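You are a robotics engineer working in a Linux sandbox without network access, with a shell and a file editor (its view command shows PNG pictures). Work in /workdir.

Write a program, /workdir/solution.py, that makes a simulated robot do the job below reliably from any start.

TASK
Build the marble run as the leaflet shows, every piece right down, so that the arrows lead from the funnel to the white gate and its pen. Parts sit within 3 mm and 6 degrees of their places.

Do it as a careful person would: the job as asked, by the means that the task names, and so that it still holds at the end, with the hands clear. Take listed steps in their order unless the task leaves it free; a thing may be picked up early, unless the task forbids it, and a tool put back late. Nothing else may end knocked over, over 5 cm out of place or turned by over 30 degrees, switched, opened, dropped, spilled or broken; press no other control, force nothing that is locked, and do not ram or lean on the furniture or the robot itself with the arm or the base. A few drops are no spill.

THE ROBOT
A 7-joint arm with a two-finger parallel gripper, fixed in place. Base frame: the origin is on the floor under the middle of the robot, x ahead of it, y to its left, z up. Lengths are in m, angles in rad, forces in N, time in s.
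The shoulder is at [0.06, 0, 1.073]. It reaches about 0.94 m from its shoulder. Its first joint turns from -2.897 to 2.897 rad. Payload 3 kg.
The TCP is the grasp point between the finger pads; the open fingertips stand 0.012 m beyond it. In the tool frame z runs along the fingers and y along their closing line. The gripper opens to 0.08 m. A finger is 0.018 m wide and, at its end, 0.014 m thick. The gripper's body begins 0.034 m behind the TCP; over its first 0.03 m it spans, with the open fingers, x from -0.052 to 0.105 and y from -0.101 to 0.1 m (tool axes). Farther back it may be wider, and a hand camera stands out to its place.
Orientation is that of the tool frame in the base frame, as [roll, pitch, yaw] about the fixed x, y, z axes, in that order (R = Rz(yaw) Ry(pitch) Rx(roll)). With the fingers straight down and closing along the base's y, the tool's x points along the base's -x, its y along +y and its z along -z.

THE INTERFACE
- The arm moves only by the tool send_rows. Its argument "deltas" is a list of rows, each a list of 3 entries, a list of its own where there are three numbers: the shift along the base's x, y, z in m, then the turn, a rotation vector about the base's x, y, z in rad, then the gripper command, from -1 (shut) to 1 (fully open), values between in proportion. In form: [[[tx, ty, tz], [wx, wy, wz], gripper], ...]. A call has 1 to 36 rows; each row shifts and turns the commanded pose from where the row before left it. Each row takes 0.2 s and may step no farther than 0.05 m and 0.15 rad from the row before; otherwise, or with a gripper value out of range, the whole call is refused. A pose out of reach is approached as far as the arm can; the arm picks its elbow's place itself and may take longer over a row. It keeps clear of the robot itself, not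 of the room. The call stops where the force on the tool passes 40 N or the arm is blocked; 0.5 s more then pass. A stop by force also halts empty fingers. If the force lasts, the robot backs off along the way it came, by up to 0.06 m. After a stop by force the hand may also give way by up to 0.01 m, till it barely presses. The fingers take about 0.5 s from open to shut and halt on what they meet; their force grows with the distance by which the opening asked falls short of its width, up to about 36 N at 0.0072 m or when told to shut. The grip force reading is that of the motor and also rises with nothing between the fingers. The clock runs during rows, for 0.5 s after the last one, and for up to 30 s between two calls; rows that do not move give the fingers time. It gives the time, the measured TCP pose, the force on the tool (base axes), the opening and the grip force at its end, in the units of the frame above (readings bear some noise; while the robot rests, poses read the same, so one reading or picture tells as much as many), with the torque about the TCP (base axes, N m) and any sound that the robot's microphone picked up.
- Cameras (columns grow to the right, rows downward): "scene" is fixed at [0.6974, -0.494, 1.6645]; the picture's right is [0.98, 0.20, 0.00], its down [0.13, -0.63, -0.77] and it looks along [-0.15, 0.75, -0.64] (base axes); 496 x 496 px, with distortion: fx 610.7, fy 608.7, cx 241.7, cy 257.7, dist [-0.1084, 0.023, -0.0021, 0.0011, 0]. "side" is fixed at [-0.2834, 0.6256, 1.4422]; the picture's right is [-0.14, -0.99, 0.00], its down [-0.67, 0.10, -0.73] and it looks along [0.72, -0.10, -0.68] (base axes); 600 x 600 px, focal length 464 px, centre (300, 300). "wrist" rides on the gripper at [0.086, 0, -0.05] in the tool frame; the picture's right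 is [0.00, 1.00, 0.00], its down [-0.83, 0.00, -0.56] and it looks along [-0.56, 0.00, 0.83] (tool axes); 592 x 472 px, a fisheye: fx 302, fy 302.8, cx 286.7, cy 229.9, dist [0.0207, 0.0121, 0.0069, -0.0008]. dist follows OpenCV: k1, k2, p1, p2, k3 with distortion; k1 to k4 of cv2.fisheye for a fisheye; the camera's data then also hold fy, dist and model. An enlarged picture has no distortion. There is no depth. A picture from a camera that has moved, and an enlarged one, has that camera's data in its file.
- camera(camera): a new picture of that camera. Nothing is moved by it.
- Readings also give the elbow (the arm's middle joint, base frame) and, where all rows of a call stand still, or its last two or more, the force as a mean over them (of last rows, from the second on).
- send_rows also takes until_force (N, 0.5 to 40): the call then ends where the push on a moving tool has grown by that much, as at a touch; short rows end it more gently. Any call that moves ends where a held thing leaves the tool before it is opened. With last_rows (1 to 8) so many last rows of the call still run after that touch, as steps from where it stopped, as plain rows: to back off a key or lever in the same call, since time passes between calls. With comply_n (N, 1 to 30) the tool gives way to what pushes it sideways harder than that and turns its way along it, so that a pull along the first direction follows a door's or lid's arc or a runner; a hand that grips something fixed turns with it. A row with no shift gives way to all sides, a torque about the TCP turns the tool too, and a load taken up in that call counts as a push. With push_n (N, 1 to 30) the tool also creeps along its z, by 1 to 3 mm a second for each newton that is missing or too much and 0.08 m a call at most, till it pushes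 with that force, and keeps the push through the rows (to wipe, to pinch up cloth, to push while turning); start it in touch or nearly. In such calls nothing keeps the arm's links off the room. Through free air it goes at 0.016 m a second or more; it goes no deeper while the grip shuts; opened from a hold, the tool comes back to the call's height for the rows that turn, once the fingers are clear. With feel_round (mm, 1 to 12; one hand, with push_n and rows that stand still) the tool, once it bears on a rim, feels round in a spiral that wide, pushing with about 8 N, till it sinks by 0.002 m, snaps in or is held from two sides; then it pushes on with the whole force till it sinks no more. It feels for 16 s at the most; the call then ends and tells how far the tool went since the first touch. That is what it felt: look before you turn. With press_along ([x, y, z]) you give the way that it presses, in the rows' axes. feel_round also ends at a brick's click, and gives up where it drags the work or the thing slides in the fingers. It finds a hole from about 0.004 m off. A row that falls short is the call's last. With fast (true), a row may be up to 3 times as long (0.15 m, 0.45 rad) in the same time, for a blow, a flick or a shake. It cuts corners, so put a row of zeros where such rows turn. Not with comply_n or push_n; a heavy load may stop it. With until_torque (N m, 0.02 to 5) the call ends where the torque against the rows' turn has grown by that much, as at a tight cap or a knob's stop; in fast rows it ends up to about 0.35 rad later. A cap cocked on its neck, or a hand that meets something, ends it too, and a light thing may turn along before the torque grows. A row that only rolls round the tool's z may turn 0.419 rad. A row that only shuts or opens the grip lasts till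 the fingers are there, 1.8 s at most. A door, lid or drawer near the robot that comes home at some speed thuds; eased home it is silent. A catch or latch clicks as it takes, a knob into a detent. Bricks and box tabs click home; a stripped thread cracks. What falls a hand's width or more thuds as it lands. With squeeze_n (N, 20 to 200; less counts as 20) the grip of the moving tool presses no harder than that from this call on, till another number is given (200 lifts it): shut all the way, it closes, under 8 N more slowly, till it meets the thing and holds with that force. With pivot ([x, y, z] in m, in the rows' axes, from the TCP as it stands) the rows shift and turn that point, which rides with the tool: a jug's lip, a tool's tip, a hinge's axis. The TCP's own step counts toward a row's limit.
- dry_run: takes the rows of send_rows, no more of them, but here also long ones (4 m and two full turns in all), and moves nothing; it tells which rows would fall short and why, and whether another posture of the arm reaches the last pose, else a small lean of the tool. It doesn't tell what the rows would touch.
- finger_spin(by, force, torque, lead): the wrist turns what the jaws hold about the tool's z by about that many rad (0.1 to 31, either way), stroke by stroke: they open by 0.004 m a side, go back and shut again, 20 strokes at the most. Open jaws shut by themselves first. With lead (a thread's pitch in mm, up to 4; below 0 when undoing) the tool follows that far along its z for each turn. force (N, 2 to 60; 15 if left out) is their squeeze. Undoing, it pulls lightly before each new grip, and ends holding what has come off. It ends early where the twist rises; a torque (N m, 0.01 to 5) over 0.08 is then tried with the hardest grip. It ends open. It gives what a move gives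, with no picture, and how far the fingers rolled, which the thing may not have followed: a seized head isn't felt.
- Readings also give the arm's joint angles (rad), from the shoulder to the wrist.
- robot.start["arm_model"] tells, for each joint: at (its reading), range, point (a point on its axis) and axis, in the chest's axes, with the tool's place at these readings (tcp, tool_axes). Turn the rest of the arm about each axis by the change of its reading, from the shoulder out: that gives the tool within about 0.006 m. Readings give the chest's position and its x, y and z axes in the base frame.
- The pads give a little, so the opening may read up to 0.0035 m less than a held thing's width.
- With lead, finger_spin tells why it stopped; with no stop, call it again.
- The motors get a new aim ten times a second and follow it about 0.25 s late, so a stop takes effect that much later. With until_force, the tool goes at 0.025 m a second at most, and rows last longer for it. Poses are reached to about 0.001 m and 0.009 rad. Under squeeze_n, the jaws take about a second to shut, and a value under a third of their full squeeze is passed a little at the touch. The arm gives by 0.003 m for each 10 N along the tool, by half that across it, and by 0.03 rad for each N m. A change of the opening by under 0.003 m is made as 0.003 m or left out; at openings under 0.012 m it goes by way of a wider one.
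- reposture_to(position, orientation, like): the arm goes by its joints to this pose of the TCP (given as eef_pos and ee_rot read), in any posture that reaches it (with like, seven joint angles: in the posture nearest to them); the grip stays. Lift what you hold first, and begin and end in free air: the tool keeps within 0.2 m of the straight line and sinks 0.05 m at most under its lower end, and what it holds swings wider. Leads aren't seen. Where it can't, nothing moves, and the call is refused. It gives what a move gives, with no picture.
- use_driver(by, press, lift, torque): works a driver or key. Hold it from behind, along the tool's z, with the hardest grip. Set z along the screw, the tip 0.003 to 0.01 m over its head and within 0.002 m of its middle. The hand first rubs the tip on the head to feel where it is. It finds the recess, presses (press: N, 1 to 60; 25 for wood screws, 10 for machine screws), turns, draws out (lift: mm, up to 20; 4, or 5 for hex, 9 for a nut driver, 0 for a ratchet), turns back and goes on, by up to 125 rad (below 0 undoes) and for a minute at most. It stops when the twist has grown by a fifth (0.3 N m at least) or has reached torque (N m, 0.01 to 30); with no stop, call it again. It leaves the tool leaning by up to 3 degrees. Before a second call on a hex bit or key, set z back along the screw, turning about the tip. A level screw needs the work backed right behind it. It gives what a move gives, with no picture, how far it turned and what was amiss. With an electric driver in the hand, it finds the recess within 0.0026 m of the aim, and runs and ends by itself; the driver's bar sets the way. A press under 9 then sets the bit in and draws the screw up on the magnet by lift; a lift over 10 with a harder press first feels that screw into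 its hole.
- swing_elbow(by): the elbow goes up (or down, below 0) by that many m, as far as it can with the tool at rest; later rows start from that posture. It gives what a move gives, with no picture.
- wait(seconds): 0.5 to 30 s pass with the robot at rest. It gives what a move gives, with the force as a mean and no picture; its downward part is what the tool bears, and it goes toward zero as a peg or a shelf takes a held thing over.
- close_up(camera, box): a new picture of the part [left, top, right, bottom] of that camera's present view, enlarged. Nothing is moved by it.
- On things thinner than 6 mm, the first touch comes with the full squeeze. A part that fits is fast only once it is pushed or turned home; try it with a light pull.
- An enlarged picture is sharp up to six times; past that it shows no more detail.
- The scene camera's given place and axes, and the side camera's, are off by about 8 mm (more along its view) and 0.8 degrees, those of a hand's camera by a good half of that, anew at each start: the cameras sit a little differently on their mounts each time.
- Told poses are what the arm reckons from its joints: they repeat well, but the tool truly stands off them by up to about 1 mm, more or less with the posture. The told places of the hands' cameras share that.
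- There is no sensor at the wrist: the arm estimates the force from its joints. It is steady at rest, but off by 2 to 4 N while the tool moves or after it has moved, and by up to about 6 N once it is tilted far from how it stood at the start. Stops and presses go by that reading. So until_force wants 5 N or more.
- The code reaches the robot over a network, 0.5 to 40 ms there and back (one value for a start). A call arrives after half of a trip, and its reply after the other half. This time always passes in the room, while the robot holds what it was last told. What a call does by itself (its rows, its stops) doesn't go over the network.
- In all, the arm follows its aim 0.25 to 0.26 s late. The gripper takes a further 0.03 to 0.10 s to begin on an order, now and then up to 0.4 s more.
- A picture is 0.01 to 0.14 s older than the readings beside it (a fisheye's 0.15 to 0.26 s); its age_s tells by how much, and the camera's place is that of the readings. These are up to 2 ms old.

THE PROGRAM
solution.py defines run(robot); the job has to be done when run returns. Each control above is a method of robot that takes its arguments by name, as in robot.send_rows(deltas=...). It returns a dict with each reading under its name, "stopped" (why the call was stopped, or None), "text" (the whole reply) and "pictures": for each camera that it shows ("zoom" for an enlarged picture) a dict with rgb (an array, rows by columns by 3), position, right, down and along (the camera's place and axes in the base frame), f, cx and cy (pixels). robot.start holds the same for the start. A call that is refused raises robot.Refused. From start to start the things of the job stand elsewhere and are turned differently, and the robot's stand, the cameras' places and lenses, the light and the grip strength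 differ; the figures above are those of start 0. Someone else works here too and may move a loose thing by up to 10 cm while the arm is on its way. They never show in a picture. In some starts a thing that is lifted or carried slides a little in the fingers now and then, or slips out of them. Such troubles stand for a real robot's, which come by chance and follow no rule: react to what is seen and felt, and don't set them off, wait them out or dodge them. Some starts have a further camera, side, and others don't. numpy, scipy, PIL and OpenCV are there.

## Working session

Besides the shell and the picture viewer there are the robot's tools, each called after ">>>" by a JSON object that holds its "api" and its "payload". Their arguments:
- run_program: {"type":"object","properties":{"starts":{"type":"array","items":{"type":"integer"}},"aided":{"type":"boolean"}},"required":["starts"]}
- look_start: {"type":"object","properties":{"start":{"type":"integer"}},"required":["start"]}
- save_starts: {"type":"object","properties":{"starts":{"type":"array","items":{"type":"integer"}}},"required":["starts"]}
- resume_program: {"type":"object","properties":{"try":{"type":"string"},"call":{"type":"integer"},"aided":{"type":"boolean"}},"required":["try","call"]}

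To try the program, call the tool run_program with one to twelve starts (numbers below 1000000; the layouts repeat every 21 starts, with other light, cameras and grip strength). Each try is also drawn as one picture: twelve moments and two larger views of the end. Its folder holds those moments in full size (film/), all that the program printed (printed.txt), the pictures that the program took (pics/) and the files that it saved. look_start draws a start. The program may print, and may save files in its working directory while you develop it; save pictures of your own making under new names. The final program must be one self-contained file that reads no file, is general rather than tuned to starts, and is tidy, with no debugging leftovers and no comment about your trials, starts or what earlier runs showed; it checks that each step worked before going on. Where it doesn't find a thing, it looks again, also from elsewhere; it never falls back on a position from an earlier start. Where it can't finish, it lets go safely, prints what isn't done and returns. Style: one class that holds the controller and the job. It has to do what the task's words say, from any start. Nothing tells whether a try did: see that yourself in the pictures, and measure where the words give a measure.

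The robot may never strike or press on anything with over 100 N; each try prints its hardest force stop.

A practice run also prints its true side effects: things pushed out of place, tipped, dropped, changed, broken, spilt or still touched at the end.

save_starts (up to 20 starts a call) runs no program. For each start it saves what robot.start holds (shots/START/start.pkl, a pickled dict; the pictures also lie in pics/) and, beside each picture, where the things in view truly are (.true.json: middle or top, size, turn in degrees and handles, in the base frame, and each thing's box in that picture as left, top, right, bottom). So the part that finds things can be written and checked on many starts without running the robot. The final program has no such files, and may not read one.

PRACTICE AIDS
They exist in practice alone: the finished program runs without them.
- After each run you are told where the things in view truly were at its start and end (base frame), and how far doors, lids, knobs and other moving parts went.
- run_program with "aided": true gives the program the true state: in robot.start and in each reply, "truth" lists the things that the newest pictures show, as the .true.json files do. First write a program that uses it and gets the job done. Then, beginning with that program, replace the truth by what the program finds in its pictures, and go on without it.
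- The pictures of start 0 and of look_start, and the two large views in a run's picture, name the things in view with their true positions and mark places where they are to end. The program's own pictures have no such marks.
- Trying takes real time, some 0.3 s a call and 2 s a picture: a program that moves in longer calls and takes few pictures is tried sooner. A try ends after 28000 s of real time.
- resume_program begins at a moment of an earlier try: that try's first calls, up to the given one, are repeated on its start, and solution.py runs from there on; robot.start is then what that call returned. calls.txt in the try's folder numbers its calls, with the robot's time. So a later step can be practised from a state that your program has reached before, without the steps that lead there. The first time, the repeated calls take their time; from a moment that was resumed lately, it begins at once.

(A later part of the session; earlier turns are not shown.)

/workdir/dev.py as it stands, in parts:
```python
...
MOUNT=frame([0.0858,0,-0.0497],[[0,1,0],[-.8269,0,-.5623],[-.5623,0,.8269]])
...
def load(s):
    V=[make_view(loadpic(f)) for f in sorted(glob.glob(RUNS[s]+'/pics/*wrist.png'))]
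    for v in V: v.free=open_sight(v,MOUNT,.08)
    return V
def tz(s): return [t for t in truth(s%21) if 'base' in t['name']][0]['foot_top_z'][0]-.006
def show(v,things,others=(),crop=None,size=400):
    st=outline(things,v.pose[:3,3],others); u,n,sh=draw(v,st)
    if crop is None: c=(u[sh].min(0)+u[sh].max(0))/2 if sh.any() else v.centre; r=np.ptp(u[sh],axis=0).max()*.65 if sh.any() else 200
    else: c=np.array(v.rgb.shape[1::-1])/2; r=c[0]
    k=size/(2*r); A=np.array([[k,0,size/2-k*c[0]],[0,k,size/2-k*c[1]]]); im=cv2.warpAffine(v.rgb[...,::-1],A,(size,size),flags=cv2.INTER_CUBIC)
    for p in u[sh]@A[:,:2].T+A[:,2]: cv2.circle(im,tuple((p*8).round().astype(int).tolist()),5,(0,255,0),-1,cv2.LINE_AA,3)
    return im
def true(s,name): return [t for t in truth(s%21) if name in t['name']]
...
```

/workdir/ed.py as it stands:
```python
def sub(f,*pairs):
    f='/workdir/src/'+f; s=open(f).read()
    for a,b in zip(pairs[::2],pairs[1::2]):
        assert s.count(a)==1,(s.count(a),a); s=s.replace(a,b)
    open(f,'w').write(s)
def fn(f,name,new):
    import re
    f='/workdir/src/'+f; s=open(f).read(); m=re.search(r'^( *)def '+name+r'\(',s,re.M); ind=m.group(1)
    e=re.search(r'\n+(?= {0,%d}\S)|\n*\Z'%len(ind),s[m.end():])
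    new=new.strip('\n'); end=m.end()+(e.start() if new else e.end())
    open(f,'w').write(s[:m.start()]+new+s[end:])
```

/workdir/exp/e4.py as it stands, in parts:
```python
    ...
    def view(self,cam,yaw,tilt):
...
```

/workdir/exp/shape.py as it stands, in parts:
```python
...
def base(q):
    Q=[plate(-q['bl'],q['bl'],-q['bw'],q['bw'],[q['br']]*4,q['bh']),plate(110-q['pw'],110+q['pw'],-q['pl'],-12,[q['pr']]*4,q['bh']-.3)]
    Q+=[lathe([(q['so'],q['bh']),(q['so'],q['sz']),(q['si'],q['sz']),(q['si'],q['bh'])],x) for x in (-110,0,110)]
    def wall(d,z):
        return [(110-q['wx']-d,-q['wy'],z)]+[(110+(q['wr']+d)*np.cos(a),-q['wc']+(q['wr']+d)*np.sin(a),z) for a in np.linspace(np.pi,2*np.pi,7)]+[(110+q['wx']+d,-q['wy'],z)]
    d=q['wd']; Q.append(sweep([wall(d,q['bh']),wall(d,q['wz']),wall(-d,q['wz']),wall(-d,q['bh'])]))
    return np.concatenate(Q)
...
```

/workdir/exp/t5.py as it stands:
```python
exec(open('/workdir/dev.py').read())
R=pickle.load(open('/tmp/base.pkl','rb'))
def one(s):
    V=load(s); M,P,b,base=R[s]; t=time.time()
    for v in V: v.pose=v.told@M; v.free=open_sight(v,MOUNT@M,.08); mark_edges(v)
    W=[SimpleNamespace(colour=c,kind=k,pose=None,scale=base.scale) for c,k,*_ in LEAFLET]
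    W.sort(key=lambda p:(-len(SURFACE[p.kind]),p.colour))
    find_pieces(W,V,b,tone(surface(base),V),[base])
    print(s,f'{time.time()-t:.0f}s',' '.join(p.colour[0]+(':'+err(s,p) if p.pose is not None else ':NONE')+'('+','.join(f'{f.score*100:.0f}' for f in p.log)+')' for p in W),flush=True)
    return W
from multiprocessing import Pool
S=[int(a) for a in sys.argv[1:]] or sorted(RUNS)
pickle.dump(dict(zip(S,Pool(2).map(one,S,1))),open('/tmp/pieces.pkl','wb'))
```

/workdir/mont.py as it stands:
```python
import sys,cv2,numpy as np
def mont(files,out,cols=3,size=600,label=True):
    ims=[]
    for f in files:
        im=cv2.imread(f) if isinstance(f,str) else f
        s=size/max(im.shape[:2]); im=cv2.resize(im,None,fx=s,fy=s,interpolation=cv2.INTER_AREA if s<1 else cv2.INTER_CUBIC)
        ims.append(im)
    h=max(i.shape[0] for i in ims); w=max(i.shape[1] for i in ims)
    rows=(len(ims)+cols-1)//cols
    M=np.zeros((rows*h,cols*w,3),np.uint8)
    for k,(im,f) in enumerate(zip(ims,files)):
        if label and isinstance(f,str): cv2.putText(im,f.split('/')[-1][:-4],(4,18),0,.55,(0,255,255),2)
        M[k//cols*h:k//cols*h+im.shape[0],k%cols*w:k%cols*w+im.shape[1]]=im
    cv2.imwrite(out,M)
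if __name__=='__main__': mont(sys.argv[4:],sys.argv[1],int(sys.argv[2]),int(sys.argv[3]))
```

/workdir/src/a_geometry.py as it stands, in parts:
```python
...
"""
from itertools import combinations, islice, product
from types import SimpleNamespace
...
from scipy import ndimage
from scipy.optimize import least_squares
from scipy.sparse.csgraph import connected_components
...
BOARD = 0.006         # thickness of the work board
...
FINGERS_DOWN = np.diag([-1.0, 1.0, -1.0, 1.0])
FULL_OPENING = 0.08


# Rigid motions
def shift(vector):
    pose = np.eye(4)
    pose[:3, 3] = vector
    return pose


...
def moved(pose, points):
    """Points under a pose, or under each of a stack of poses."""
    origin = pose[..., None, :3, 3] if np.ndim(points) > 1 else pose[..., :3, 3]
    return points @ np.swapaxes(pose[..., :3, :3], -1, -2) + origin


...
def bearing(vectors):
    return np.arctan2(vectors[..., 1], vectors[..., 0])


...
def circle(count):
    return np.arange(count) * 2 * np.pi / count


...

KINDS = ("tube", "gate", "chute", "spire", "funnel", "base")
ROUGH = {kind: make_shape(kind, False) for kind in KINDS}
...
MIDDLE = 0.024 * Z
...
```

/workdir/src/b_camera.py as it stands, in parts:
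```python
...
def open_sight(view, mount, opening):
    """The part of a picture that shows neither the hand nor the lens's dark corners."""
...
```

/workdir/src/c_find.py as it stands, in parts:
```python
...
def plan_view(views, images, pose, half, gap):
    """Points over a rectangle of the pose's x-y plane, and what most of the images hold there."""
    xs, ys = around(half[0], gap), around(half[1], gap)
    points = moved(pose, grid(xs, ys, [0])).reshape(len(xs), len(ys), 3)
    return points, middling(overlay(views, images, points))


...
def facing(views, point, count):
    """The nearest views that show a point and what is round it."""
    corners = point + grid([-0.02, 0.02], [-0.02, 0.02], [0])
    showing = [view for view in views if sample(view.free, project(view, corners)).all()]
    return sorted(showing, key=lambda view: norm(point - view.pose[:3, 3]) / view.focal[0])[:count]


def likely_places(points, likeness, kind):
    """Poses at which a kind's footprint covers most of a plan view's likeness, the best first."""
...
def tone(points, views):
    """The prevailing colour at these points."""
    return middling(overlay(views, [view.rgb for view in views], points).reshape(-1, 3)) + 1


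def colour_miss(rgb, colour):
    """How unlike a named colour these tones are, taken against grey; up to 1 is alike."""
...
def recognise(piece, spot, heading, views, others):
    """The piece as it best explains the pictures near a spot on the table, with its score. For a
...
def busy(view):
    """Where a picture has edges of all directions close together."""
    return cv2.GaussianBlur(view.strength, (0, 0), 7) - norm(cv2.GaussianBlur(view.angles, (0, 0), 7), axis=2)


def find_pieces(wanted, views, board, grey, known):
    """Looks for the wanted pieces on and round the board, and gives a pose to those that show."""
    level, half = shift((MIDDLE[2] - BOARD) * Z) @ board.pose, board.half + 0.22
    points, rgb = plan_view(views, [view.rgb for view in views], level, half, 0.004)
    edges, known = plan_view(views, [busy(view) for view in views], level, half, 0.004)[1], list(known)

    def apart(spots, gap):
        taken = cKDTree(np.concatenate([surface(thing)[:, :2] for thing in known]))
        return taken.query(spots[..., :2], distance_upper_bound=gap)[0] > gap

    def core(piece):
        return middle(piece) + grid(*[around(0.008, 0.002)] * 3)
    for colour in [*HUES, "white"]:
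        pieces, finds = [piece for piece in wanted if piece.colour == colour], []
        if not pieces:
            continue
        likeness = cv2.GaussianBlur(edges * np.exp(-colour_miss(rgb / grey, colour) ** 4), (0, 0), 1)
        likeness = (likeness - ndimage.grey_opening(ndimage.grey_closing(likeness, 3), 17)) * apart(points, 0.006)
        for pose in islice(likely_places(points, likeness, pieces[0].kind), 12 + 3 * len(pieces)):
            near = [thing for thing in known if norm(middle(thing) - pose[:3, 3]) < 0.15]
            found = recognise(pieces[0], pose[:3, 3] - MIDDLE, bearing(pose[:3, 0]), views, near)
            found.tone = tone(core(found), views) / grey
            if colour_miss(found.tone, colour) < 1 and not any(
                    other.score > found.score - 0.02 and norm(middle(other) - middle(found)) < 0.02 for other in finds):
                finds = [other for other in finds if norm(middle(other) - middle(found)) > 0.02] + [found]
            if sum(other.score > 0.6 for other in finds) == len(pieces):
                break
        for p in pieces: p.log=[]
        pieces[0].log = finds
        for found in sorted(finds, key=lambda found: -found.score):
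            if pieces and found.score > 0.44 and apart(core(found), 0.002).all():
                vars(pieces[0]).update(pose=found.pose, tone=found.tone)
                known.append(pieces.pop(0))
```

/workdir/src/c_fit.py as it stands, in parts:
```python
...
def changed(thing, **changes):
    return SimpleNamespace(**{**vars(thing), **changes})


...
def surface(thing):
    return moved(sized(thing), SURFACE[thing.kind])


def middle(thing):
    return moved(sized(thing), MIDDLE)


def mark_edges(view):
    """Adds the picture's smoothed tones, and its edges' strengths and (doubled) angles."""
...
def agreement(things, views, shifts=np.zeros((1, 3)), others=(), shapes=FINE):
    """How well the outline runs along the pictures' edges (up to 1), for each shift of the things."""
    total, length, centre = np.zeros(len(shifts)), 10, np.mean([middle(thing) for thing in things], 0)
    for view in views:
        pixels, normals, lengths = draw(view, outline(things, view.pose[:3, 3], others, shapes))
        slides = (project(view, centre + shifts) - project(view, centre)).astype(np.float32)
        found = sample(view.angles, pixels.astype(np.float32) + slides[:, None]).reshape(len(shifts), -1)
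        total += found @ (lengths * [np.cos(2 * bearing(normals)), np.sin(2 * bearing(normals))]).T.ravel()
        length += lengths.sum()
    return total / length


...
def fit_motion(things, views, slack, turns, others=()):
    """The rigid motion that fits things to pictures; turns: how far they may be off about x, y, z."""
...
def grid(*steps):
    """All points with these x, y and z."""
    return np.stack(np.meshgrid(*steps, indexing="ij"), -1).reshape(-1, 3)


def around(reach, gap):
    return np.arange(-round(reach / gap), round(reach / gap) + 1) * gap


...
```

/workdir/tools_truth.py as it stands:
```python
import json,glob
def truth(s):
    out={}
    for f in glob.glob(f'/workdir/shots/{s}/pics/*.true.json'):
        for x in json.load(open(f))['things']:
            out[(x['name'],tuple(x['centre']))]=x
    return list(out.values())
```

```bash
cd /workdir && python - <<'E'
from ed import *
fn('c_find.py','find_pieces','''
def core(piece):
    return middle(piece) + grid(*[around(0.008, 0.002)] * 3)


def covered(points, things, gap):
    """Which points lie, seen from above, within a gap of the things."""
    taken = cKDTree(np.concatenate([surface(thing)[:, :2] for thing in things]))
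    return taken.query(points[..., :2], distance_upper_bound=gap)[0] < gap


def find_pieces(wanted, views, board, grey, known):
    """Looks for the wanted pieces on and round the board, and gives a pose to those that show."""
    level, half = shift((MIDDLE[2] - BOARD) * Z) @ board.pose, board.half + 0.22
    points, rgb = plan_view(views, [view.rgb for view in views], level, half, 0.004)
    edges, known = plan_view(views, [busy(view) for view in views], level, half, 0.004)[1], list(known)
    for kind in KINDS:
        pieces, finds, pairs = [piece for piece in wanted if piece.kind == kind], [], []
        if not pieces:
            continue
        miss = np.min([colour_miss(rgb / grey, piece.colour) for piece in pieces], 0)
        likeness = cv2.GaussianBlur(edges * np.exp(-miss ** 4), (0, 0), 1)
        likeness -= ndimage.grey_opening(ndimage.grey_closing(likeness, 3), 17)    # too wide for a piece
        for pose in islice(likely_places(points, likeness * ~covered(points, known, 0.006), kind), 12 + 4 * len(pieces)):
            near = [thing for thing in known if norm(middle(thing) - pose[:3, 3]) < 0.15]
            found = recognise(pieces[0], pose[:3, 3] - MIDDLE, bearing(pose[:3, 0]), views, near)
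            found.miss = np.array([colour_miss(tone(core(found), views) / grey, piece.colour) for piece in pieces])
            beside = [not covered(core(found), [other], 0.002).any() for other in finds]
            if (found.score > SEEN and found.miss.min() < 1 and not covered(core(found), known, 0.002).any()
                    and all(apart or other.score < found.score for apart, other in zip(beside, finds))):
                finds = [*compress(finds, beside), found]
                worth = np.array([(other.miss < 1) * (other.score - 0.2 * other.miss ** 2) for other in finds])
                pairs = [(finds[i], pieces[j]) for i, j in zip(*linear_sum_assignment(-worth)) if worth[i, j]]
            if sum(other.score > 0.55 for other, _ in pairs) == len(pieces):
                break
        for found, piece in pairs:
            piece.pose, piece.score = found.pose, found.score
            known.append(piece)
''')
sub('a_geometry.py','combinations, islice','combinations, compress, islice','import least_squares','import least_squares, linear_sum_assignment','("tube", "gate", "chute", "spire", "funnel", "base")','("base", "chute", "funnel", "spire", "gate", "tube")','''FULL_OPENING = 0.08
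''','''FULL_OPENING = 0.08
SEEN = 0.42           # the least agreement of an outline with the pictures that counts as a sighting
''')
E
sed -i "s/+'('+','.join(f'{f.score\*100:.0f}' for f in p.log)+')'/+f'({getattr(p,\"score\",0)*100:.0f})'/" exp/t5.py
export OMP_NUM_THREADS=1 OPENBLAS_NUM_THREADS=1; python exp/t5.py | grep -E "NONE|[0-9]t|[0-9]y|\(4|[0-9][0-9]\("
cat > exp/t7.py <<'E'
exec(open('/workdir/dev.py').read())
R=pickle.load(open('/tmp/base.pkl','rb')); ims=[]
for s in (0,1,2,10,17,20):
    V=load(s); M,P,b,base=R[s]
    for v in V: v.pose=v.told@M; v.free=open_sight(v,MOUNT@M,.08)
    pts,rgb=plan_view(V,[v.rgb for v in V],shift(-.006*Z)@b.pose,(.51,.69),.003); im=np.ascontiguousarray(rgb[...,::-1].astype(np.uint8))
    Q=moved(inv(b.pose),P)
    for q in Q[Q[:,2]>.008]: cv2.circle(im,(int((q[1]+.69)/.003),int((q[0]+.51)/.003)),2,cv2.applyColorMap(np.uint8([[min(255,q[2]/.3*255)]]),cv2.COLORMAP_JET)[0,0].tolist(),-1)
    ims.append(im)
mont(ims,'/tmp/a.png',3,560)
E
python exp/t7.py
```

```text
2 18s g:2(69) o:2(72) p:1(68) r:1(74) p:1(76) w:3(59) b:2(78) b:1(77) b:2(74) y:1(65) y:2(69) y:453t90(48) t:5(65)
4 24s g:2(74) o:1(73) p:1(72) r:3(73) p:1(79) w:1(66) b:1(83) b:1(81) b:NONE(0) y:2(67) y:2(66) y:3(70) t:2(64)
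5 25s g:1(72) o:1(74) p:2(71) r:2(74) p:1(76) w:1(61) b:1(78) b:1(80) b:1(75) y:1(77) y:2t5(70) y:0(55) t:1(74)
9 22s g:1(71) o:1(74) p:NONE(0) r:1(75) p:1(79) w:2(62) b:1(77) b:1(79) b:1(77) y:1(62) y:0(73) y:0(63) t:1(61)
```

View /tmp/a.png

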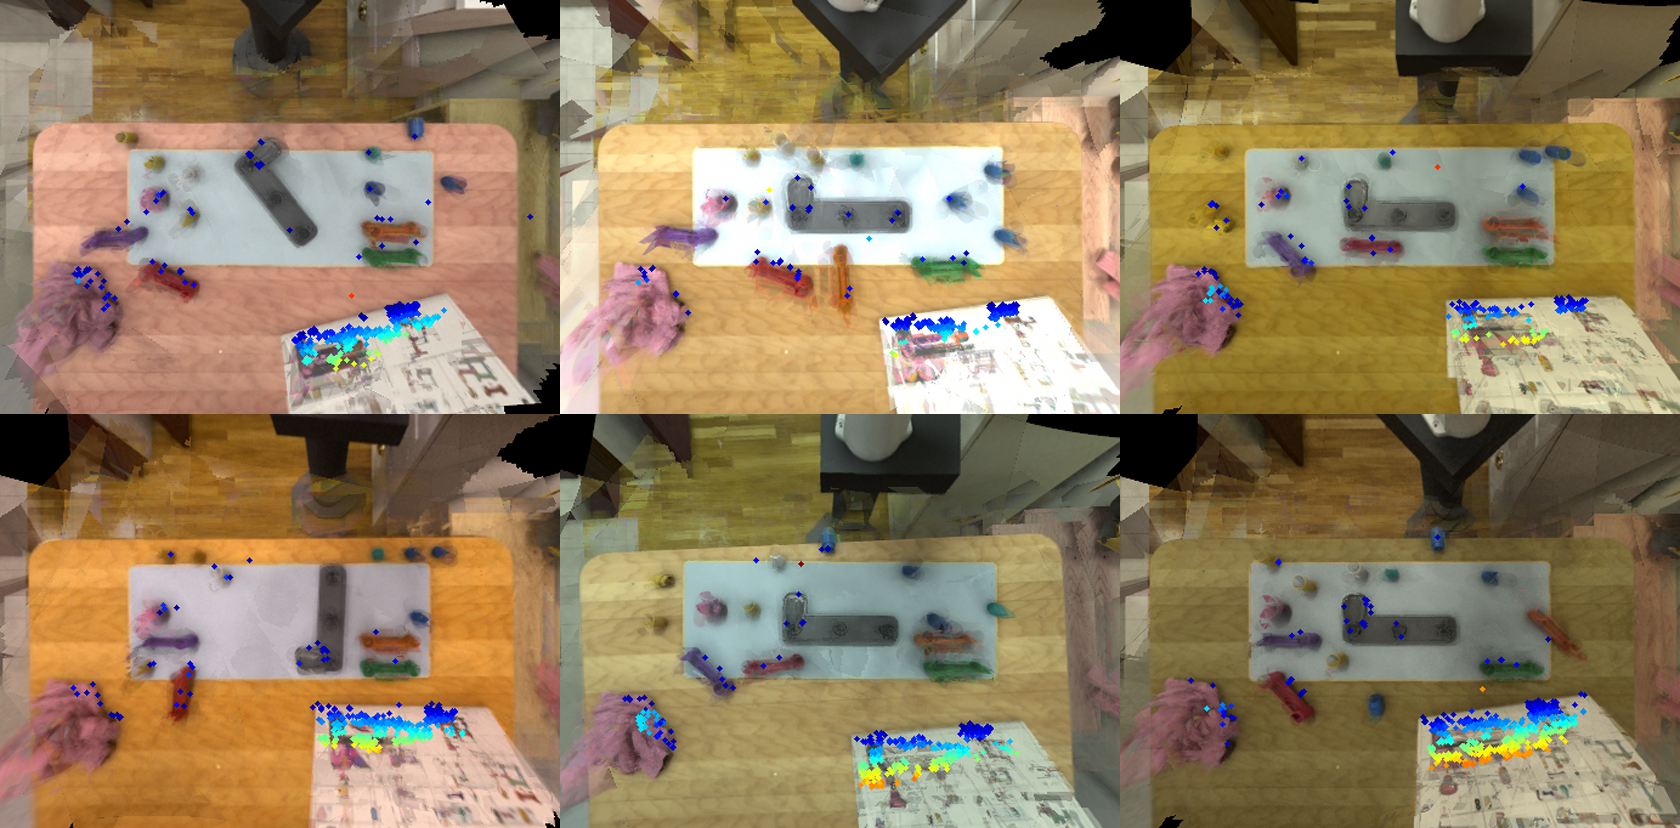

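```bash
cd /workdir && python - <<'E'
from ed import *
sub('c_find.py','''        pieces, finds, pairs = [piece for piece in wanted if piece.kind == kind], [], []
        if not pieces:
            continue
        miss = np.min([colour_miss(rgb / grey, piece.colour) for piece in pieces], 0)
        likeness = cv2.GaussianBlur(edges * np.exp(-miss ** 4), (0, 0), 1)
        likeness -= ndimage.grey_opening(ndimage.grey_closing(likeness, 3), 17)    # too wide for a piece
        for pose in islice(likely_places(points, likeness * ~covered(points, known, 0.006), kind), 12 + 4 * len(pieces)):
''','''        pieces, finds, pairs, places = [piece for piece in wanted if piece.kind == kind], [], [], []
        for colour, count in Counter(piece.colour for piece in pieces).items():
            likeness = cv2.GaussianBlur(edges * np.exp(-colour_miss(rgb / grey, colour) ** 4), (0, 0), 1)
            likeness -= 0.8 * ndimage.grey_opening(ndimage.grey_closing(likeness, 3), 19)    # too wide for a piece
            ranked = islice(likely_places(points, likeness * ~covered(points, known, 0.006), kind), 10 + 5 * count)
            places += [(rank / count, pose) for rank, pose in enumerate(ranked)]
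        for _, pose in sorted(places, key=lambda place: place[0]):
''')
sub('a_geometry.py','from itertools','from collections import Counter\nfrom itertools')
E
export OMP_NUM_THREADS=1 OPENBLAS_NUM_THREADS=1; python exp/t5.py | grep -E "NONE|[0-9]t|[0-9]y|\(4|[0-9][0-9]\("
cat > exp/t6.py <<'E'
exec(open('/workdir/dev.py').read())
R=pickle.load(open('/tmp/base.pkl','rb')); W=pickle.load(open('/tmp/pieces.pkl','rb')); ims=[]
s=2;V=load(s); M,P,b,base=R[s]
for v in V: v.pose=v.told@M; v.free=open_sight(v,MOUNT@M,.08); mark_edges(v)
for p in [W[s][11]]+[recognise(W[s][11],np.r_[t['centre'][:2],tz(s)],0,V,[]) for t in true(s,'yellow')]:
    F=facing(V,middle(p),7); print(middle(p),p.score,np.array([agreement([p],[v])[0] for v in F]))
    for v in (F*4)[:4]: ims.append(show(v,[p],size=200))
mont(ims,'/tmp/a.png',8,200)
E
python exp/t6.py
```

```text
2 17s g:1(71) o:1(72) p:1(68) r:1(74) p:1(76) w:3(59) b:3(78) b:1(76) b:2(74) y:2(69) y:1(65) y:495t90(56) t:5(65)
5 22s g:1(72) o:1(74) p:1(71) r:2(74) p:1(76) w:1(61) b:1(78) b:1(80) b:0(76) y:2t5(70) y:1(77) y:0(55) t:1(74)
[ 0.208 -0.101  0.764] 0.5636749680068817 [0.548 0.546]Traceback (most recent call last):
  File "/workdir/exp/t6.py", line 7, in <module>
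    for v in (F*4)[:4]: ims.append(show(v,[p],size=200))
                                   ~~~~^^^^^^^^^^^^^^^^
  File "<string>", line 17, in show
IndexError: arrays used as indices must be of integer (or boolean) type
```

View /tmp/a.png

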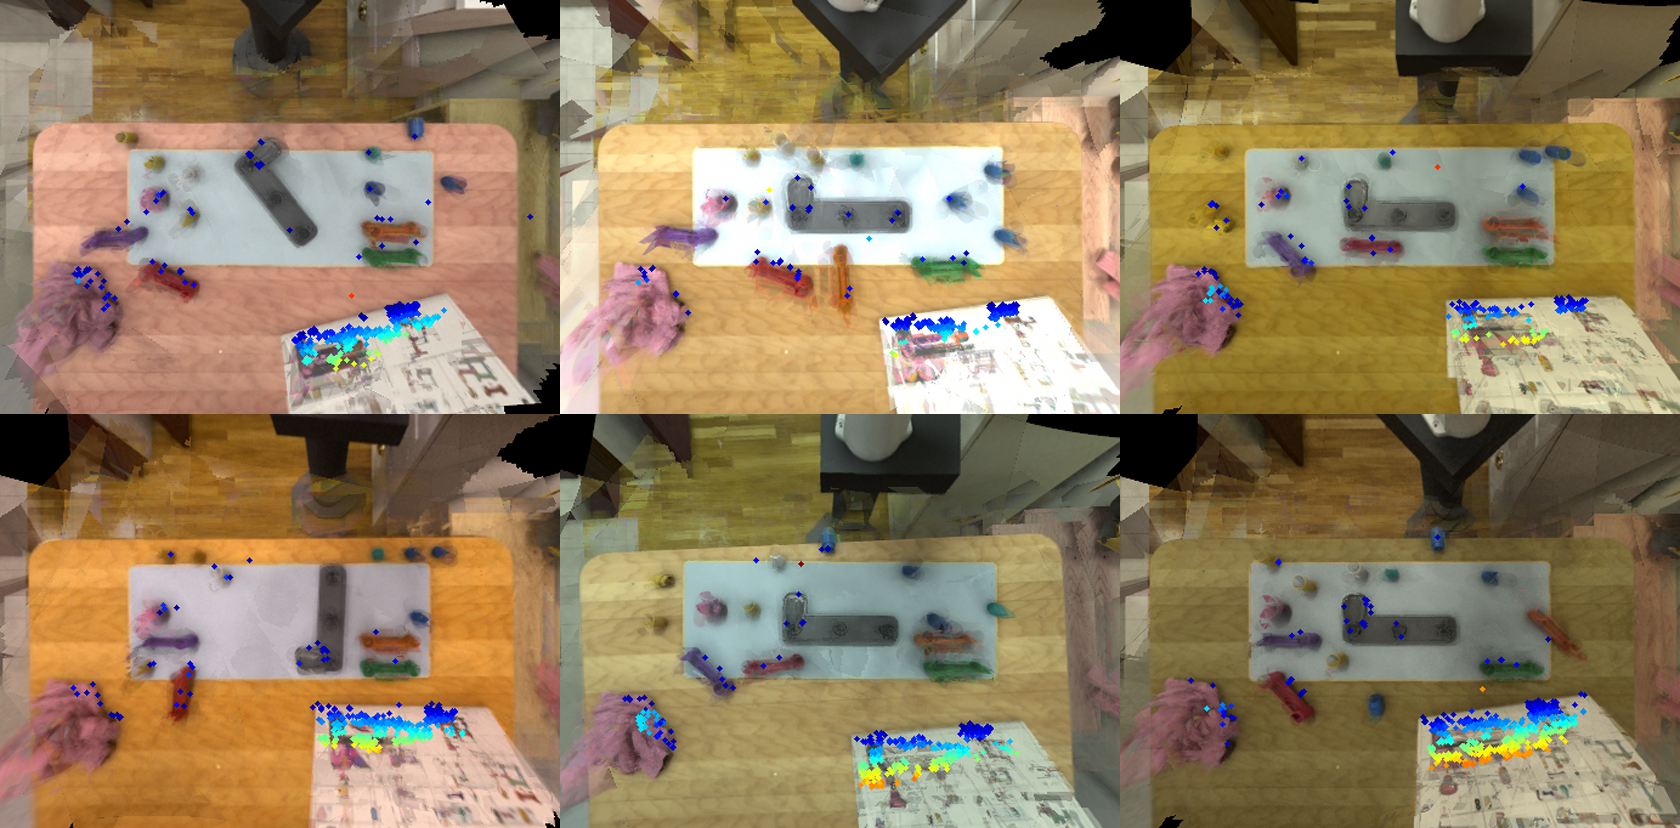

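```bash
cd /workdir && sed -i 's/u,n,sh=draw(v,st)/u,n,sh=draw(v,st); sh=sh>0/' dev.py && python - <<'E'
from ed import *
sub('c_fit.py','np.zeros(len(shifts)), 10,','np.zeros(len(shifts)), 30,')
fn('c_find.py','refit','''
def sighting(things, views, others=()):
    """The things' agreement with the pictures, less what the grain round about would give as well."""
    scores = agreement(things, views, grid(*[[0, -0.008, 0.008]] * 2, [0]), others)
    return scores[0] - 0.5 * max(np.percentile(scores, 30), 0)


def refit(piece, views, others, slack=0.003):
    piece = changed(piece, pose=fit_motion([piece], views, slack, (0.05, 0.05, 0.1), others) @ piece.pose)
    return changed(piece, score=sighting([piece], views, others))
''')
sub('c_find.py',"shift((MIDDLE[2] - BOARD) * Z) @ board.pose, board.half + 0.22","board.pose @ shift([0.05, 0, MIDDLE[2] - BOARD]), board.half + (0.17, 0.22)","other.score > 0.55","other.score > 0.5")
sub('a_geometry.py','SEEN = 0.42','SEEN = 0.36')
E
export OMP_NUM_THREADS=1 OPENBLAS_NUM_THREADS=1; python exp/t5.py | sed -E 's/[a-z]:[0-9]\(([0-9]+)\)/\1/g'; python exp/t6.py
```

```text
1 10s 62 61 61 63 63 58 77 76 75 69 72 72 69
0 11s 58 57 60 60 62 51 78 55 75 69 70 71 61
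3 9s 60 61 59 61 67 55 75 78 72 69 66 63 64
4 9s 64 61 63 61 68 62 77 78 59 65 60 67 59
2 26s 63 64 56 64 59 56 75 73 70 65 60 46 58
5 17s 59 58 57 63 62 57 73 77 70 71 64 54 67
9 12s 61 57 61 64 67 57 72 71 72 57 56 67 47
11 10s 60 61 59 55 62 52 74 72 76 71 70 74 65
13 14s 61 63 62 66 67 61 74 71 78 74 66 56 47
10 25s 56 59 58 59 54 50 70 70 77 59 58 58 61
15 19s 61 62 60 58 70 57 79 73 73 71 71 48 64
17 20s 62 60 57 63 60 63 73 73 63 70 64 49 64
20 11s 55 58 56 59 55 54 68 57 59 72 71 63 49
[ 0.589 -0.547  0.763] 0.4574696036284661 [0.434 0.525 0.466 0.504 0.416 0.339 0.273]
[ 0.408 -0.554  0.77 ] 0.6471721411022336 [0.716 0.656 0.634 0.552 0.541 0.52 ]
[ 0.549 -0.576  0.77 ] 0.6061995445589738 [0.636 0.624 0.617 0.58  0.548 0.513 0.445]
[ 0.589 -0.547  0.763] 0.45764408679275004 [0.435 0.526 0.467 0.502 0.416 0.337 0.273]
```

```bash
cd /workdir && python - <<'E'
import pickle,numpy as np
s=pickle.load(open('shots/0/start.pkl','rb'))
for k,v in s['arm_model'].items(): print(k,np.round(v,3).tolist())
E
```

```text
at [1.127, -0.304, 0.008, 2.381, 0.001, 1.064, 1.13]
range [[-2.862, 2.862], [-1.728, 1.728], [-2.862, 2.862], [0.105, 3.037], [-2.862, 2.862], [-0.576, 3.124], [-3.648, 2.077]]
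point [[0.06, 0.0, 0.0], [0.06, 0.0, 0.0], [0.019, -0.085, 0.302], [0.053, -0.014, 0.326], [0.212, 0.326, 0.212], [0.212, 0.326, 0.212], [0.249, 0.406, 0.105]]
axis [[0.0, 0.0, 1.0], [-0.903, 0.43, 0.0], [-0.128, -0.27, 0.954], [-0.906, 0.423, -0.002], [0.371, 0.792, -0.485], [-0.906, 0.423, -0.002], [0.002, -0.0, -1.0]]Traceback (most recent call last):
  File "<stdin>", line 3, in <module>
    return _wrapfunc(a, 'round', decimals=decimals, out=out)
    return _wrapit(obj, method, *args, **kwds)
    result = getattr(arr, method)(*args, **kwds)
numpy._core._exceptions._UFuncOutputCastingError: Cannot cast ufunc 'multiply' output from dtype('float64') to dtype('bool') with casting rule 'same_kind'
```

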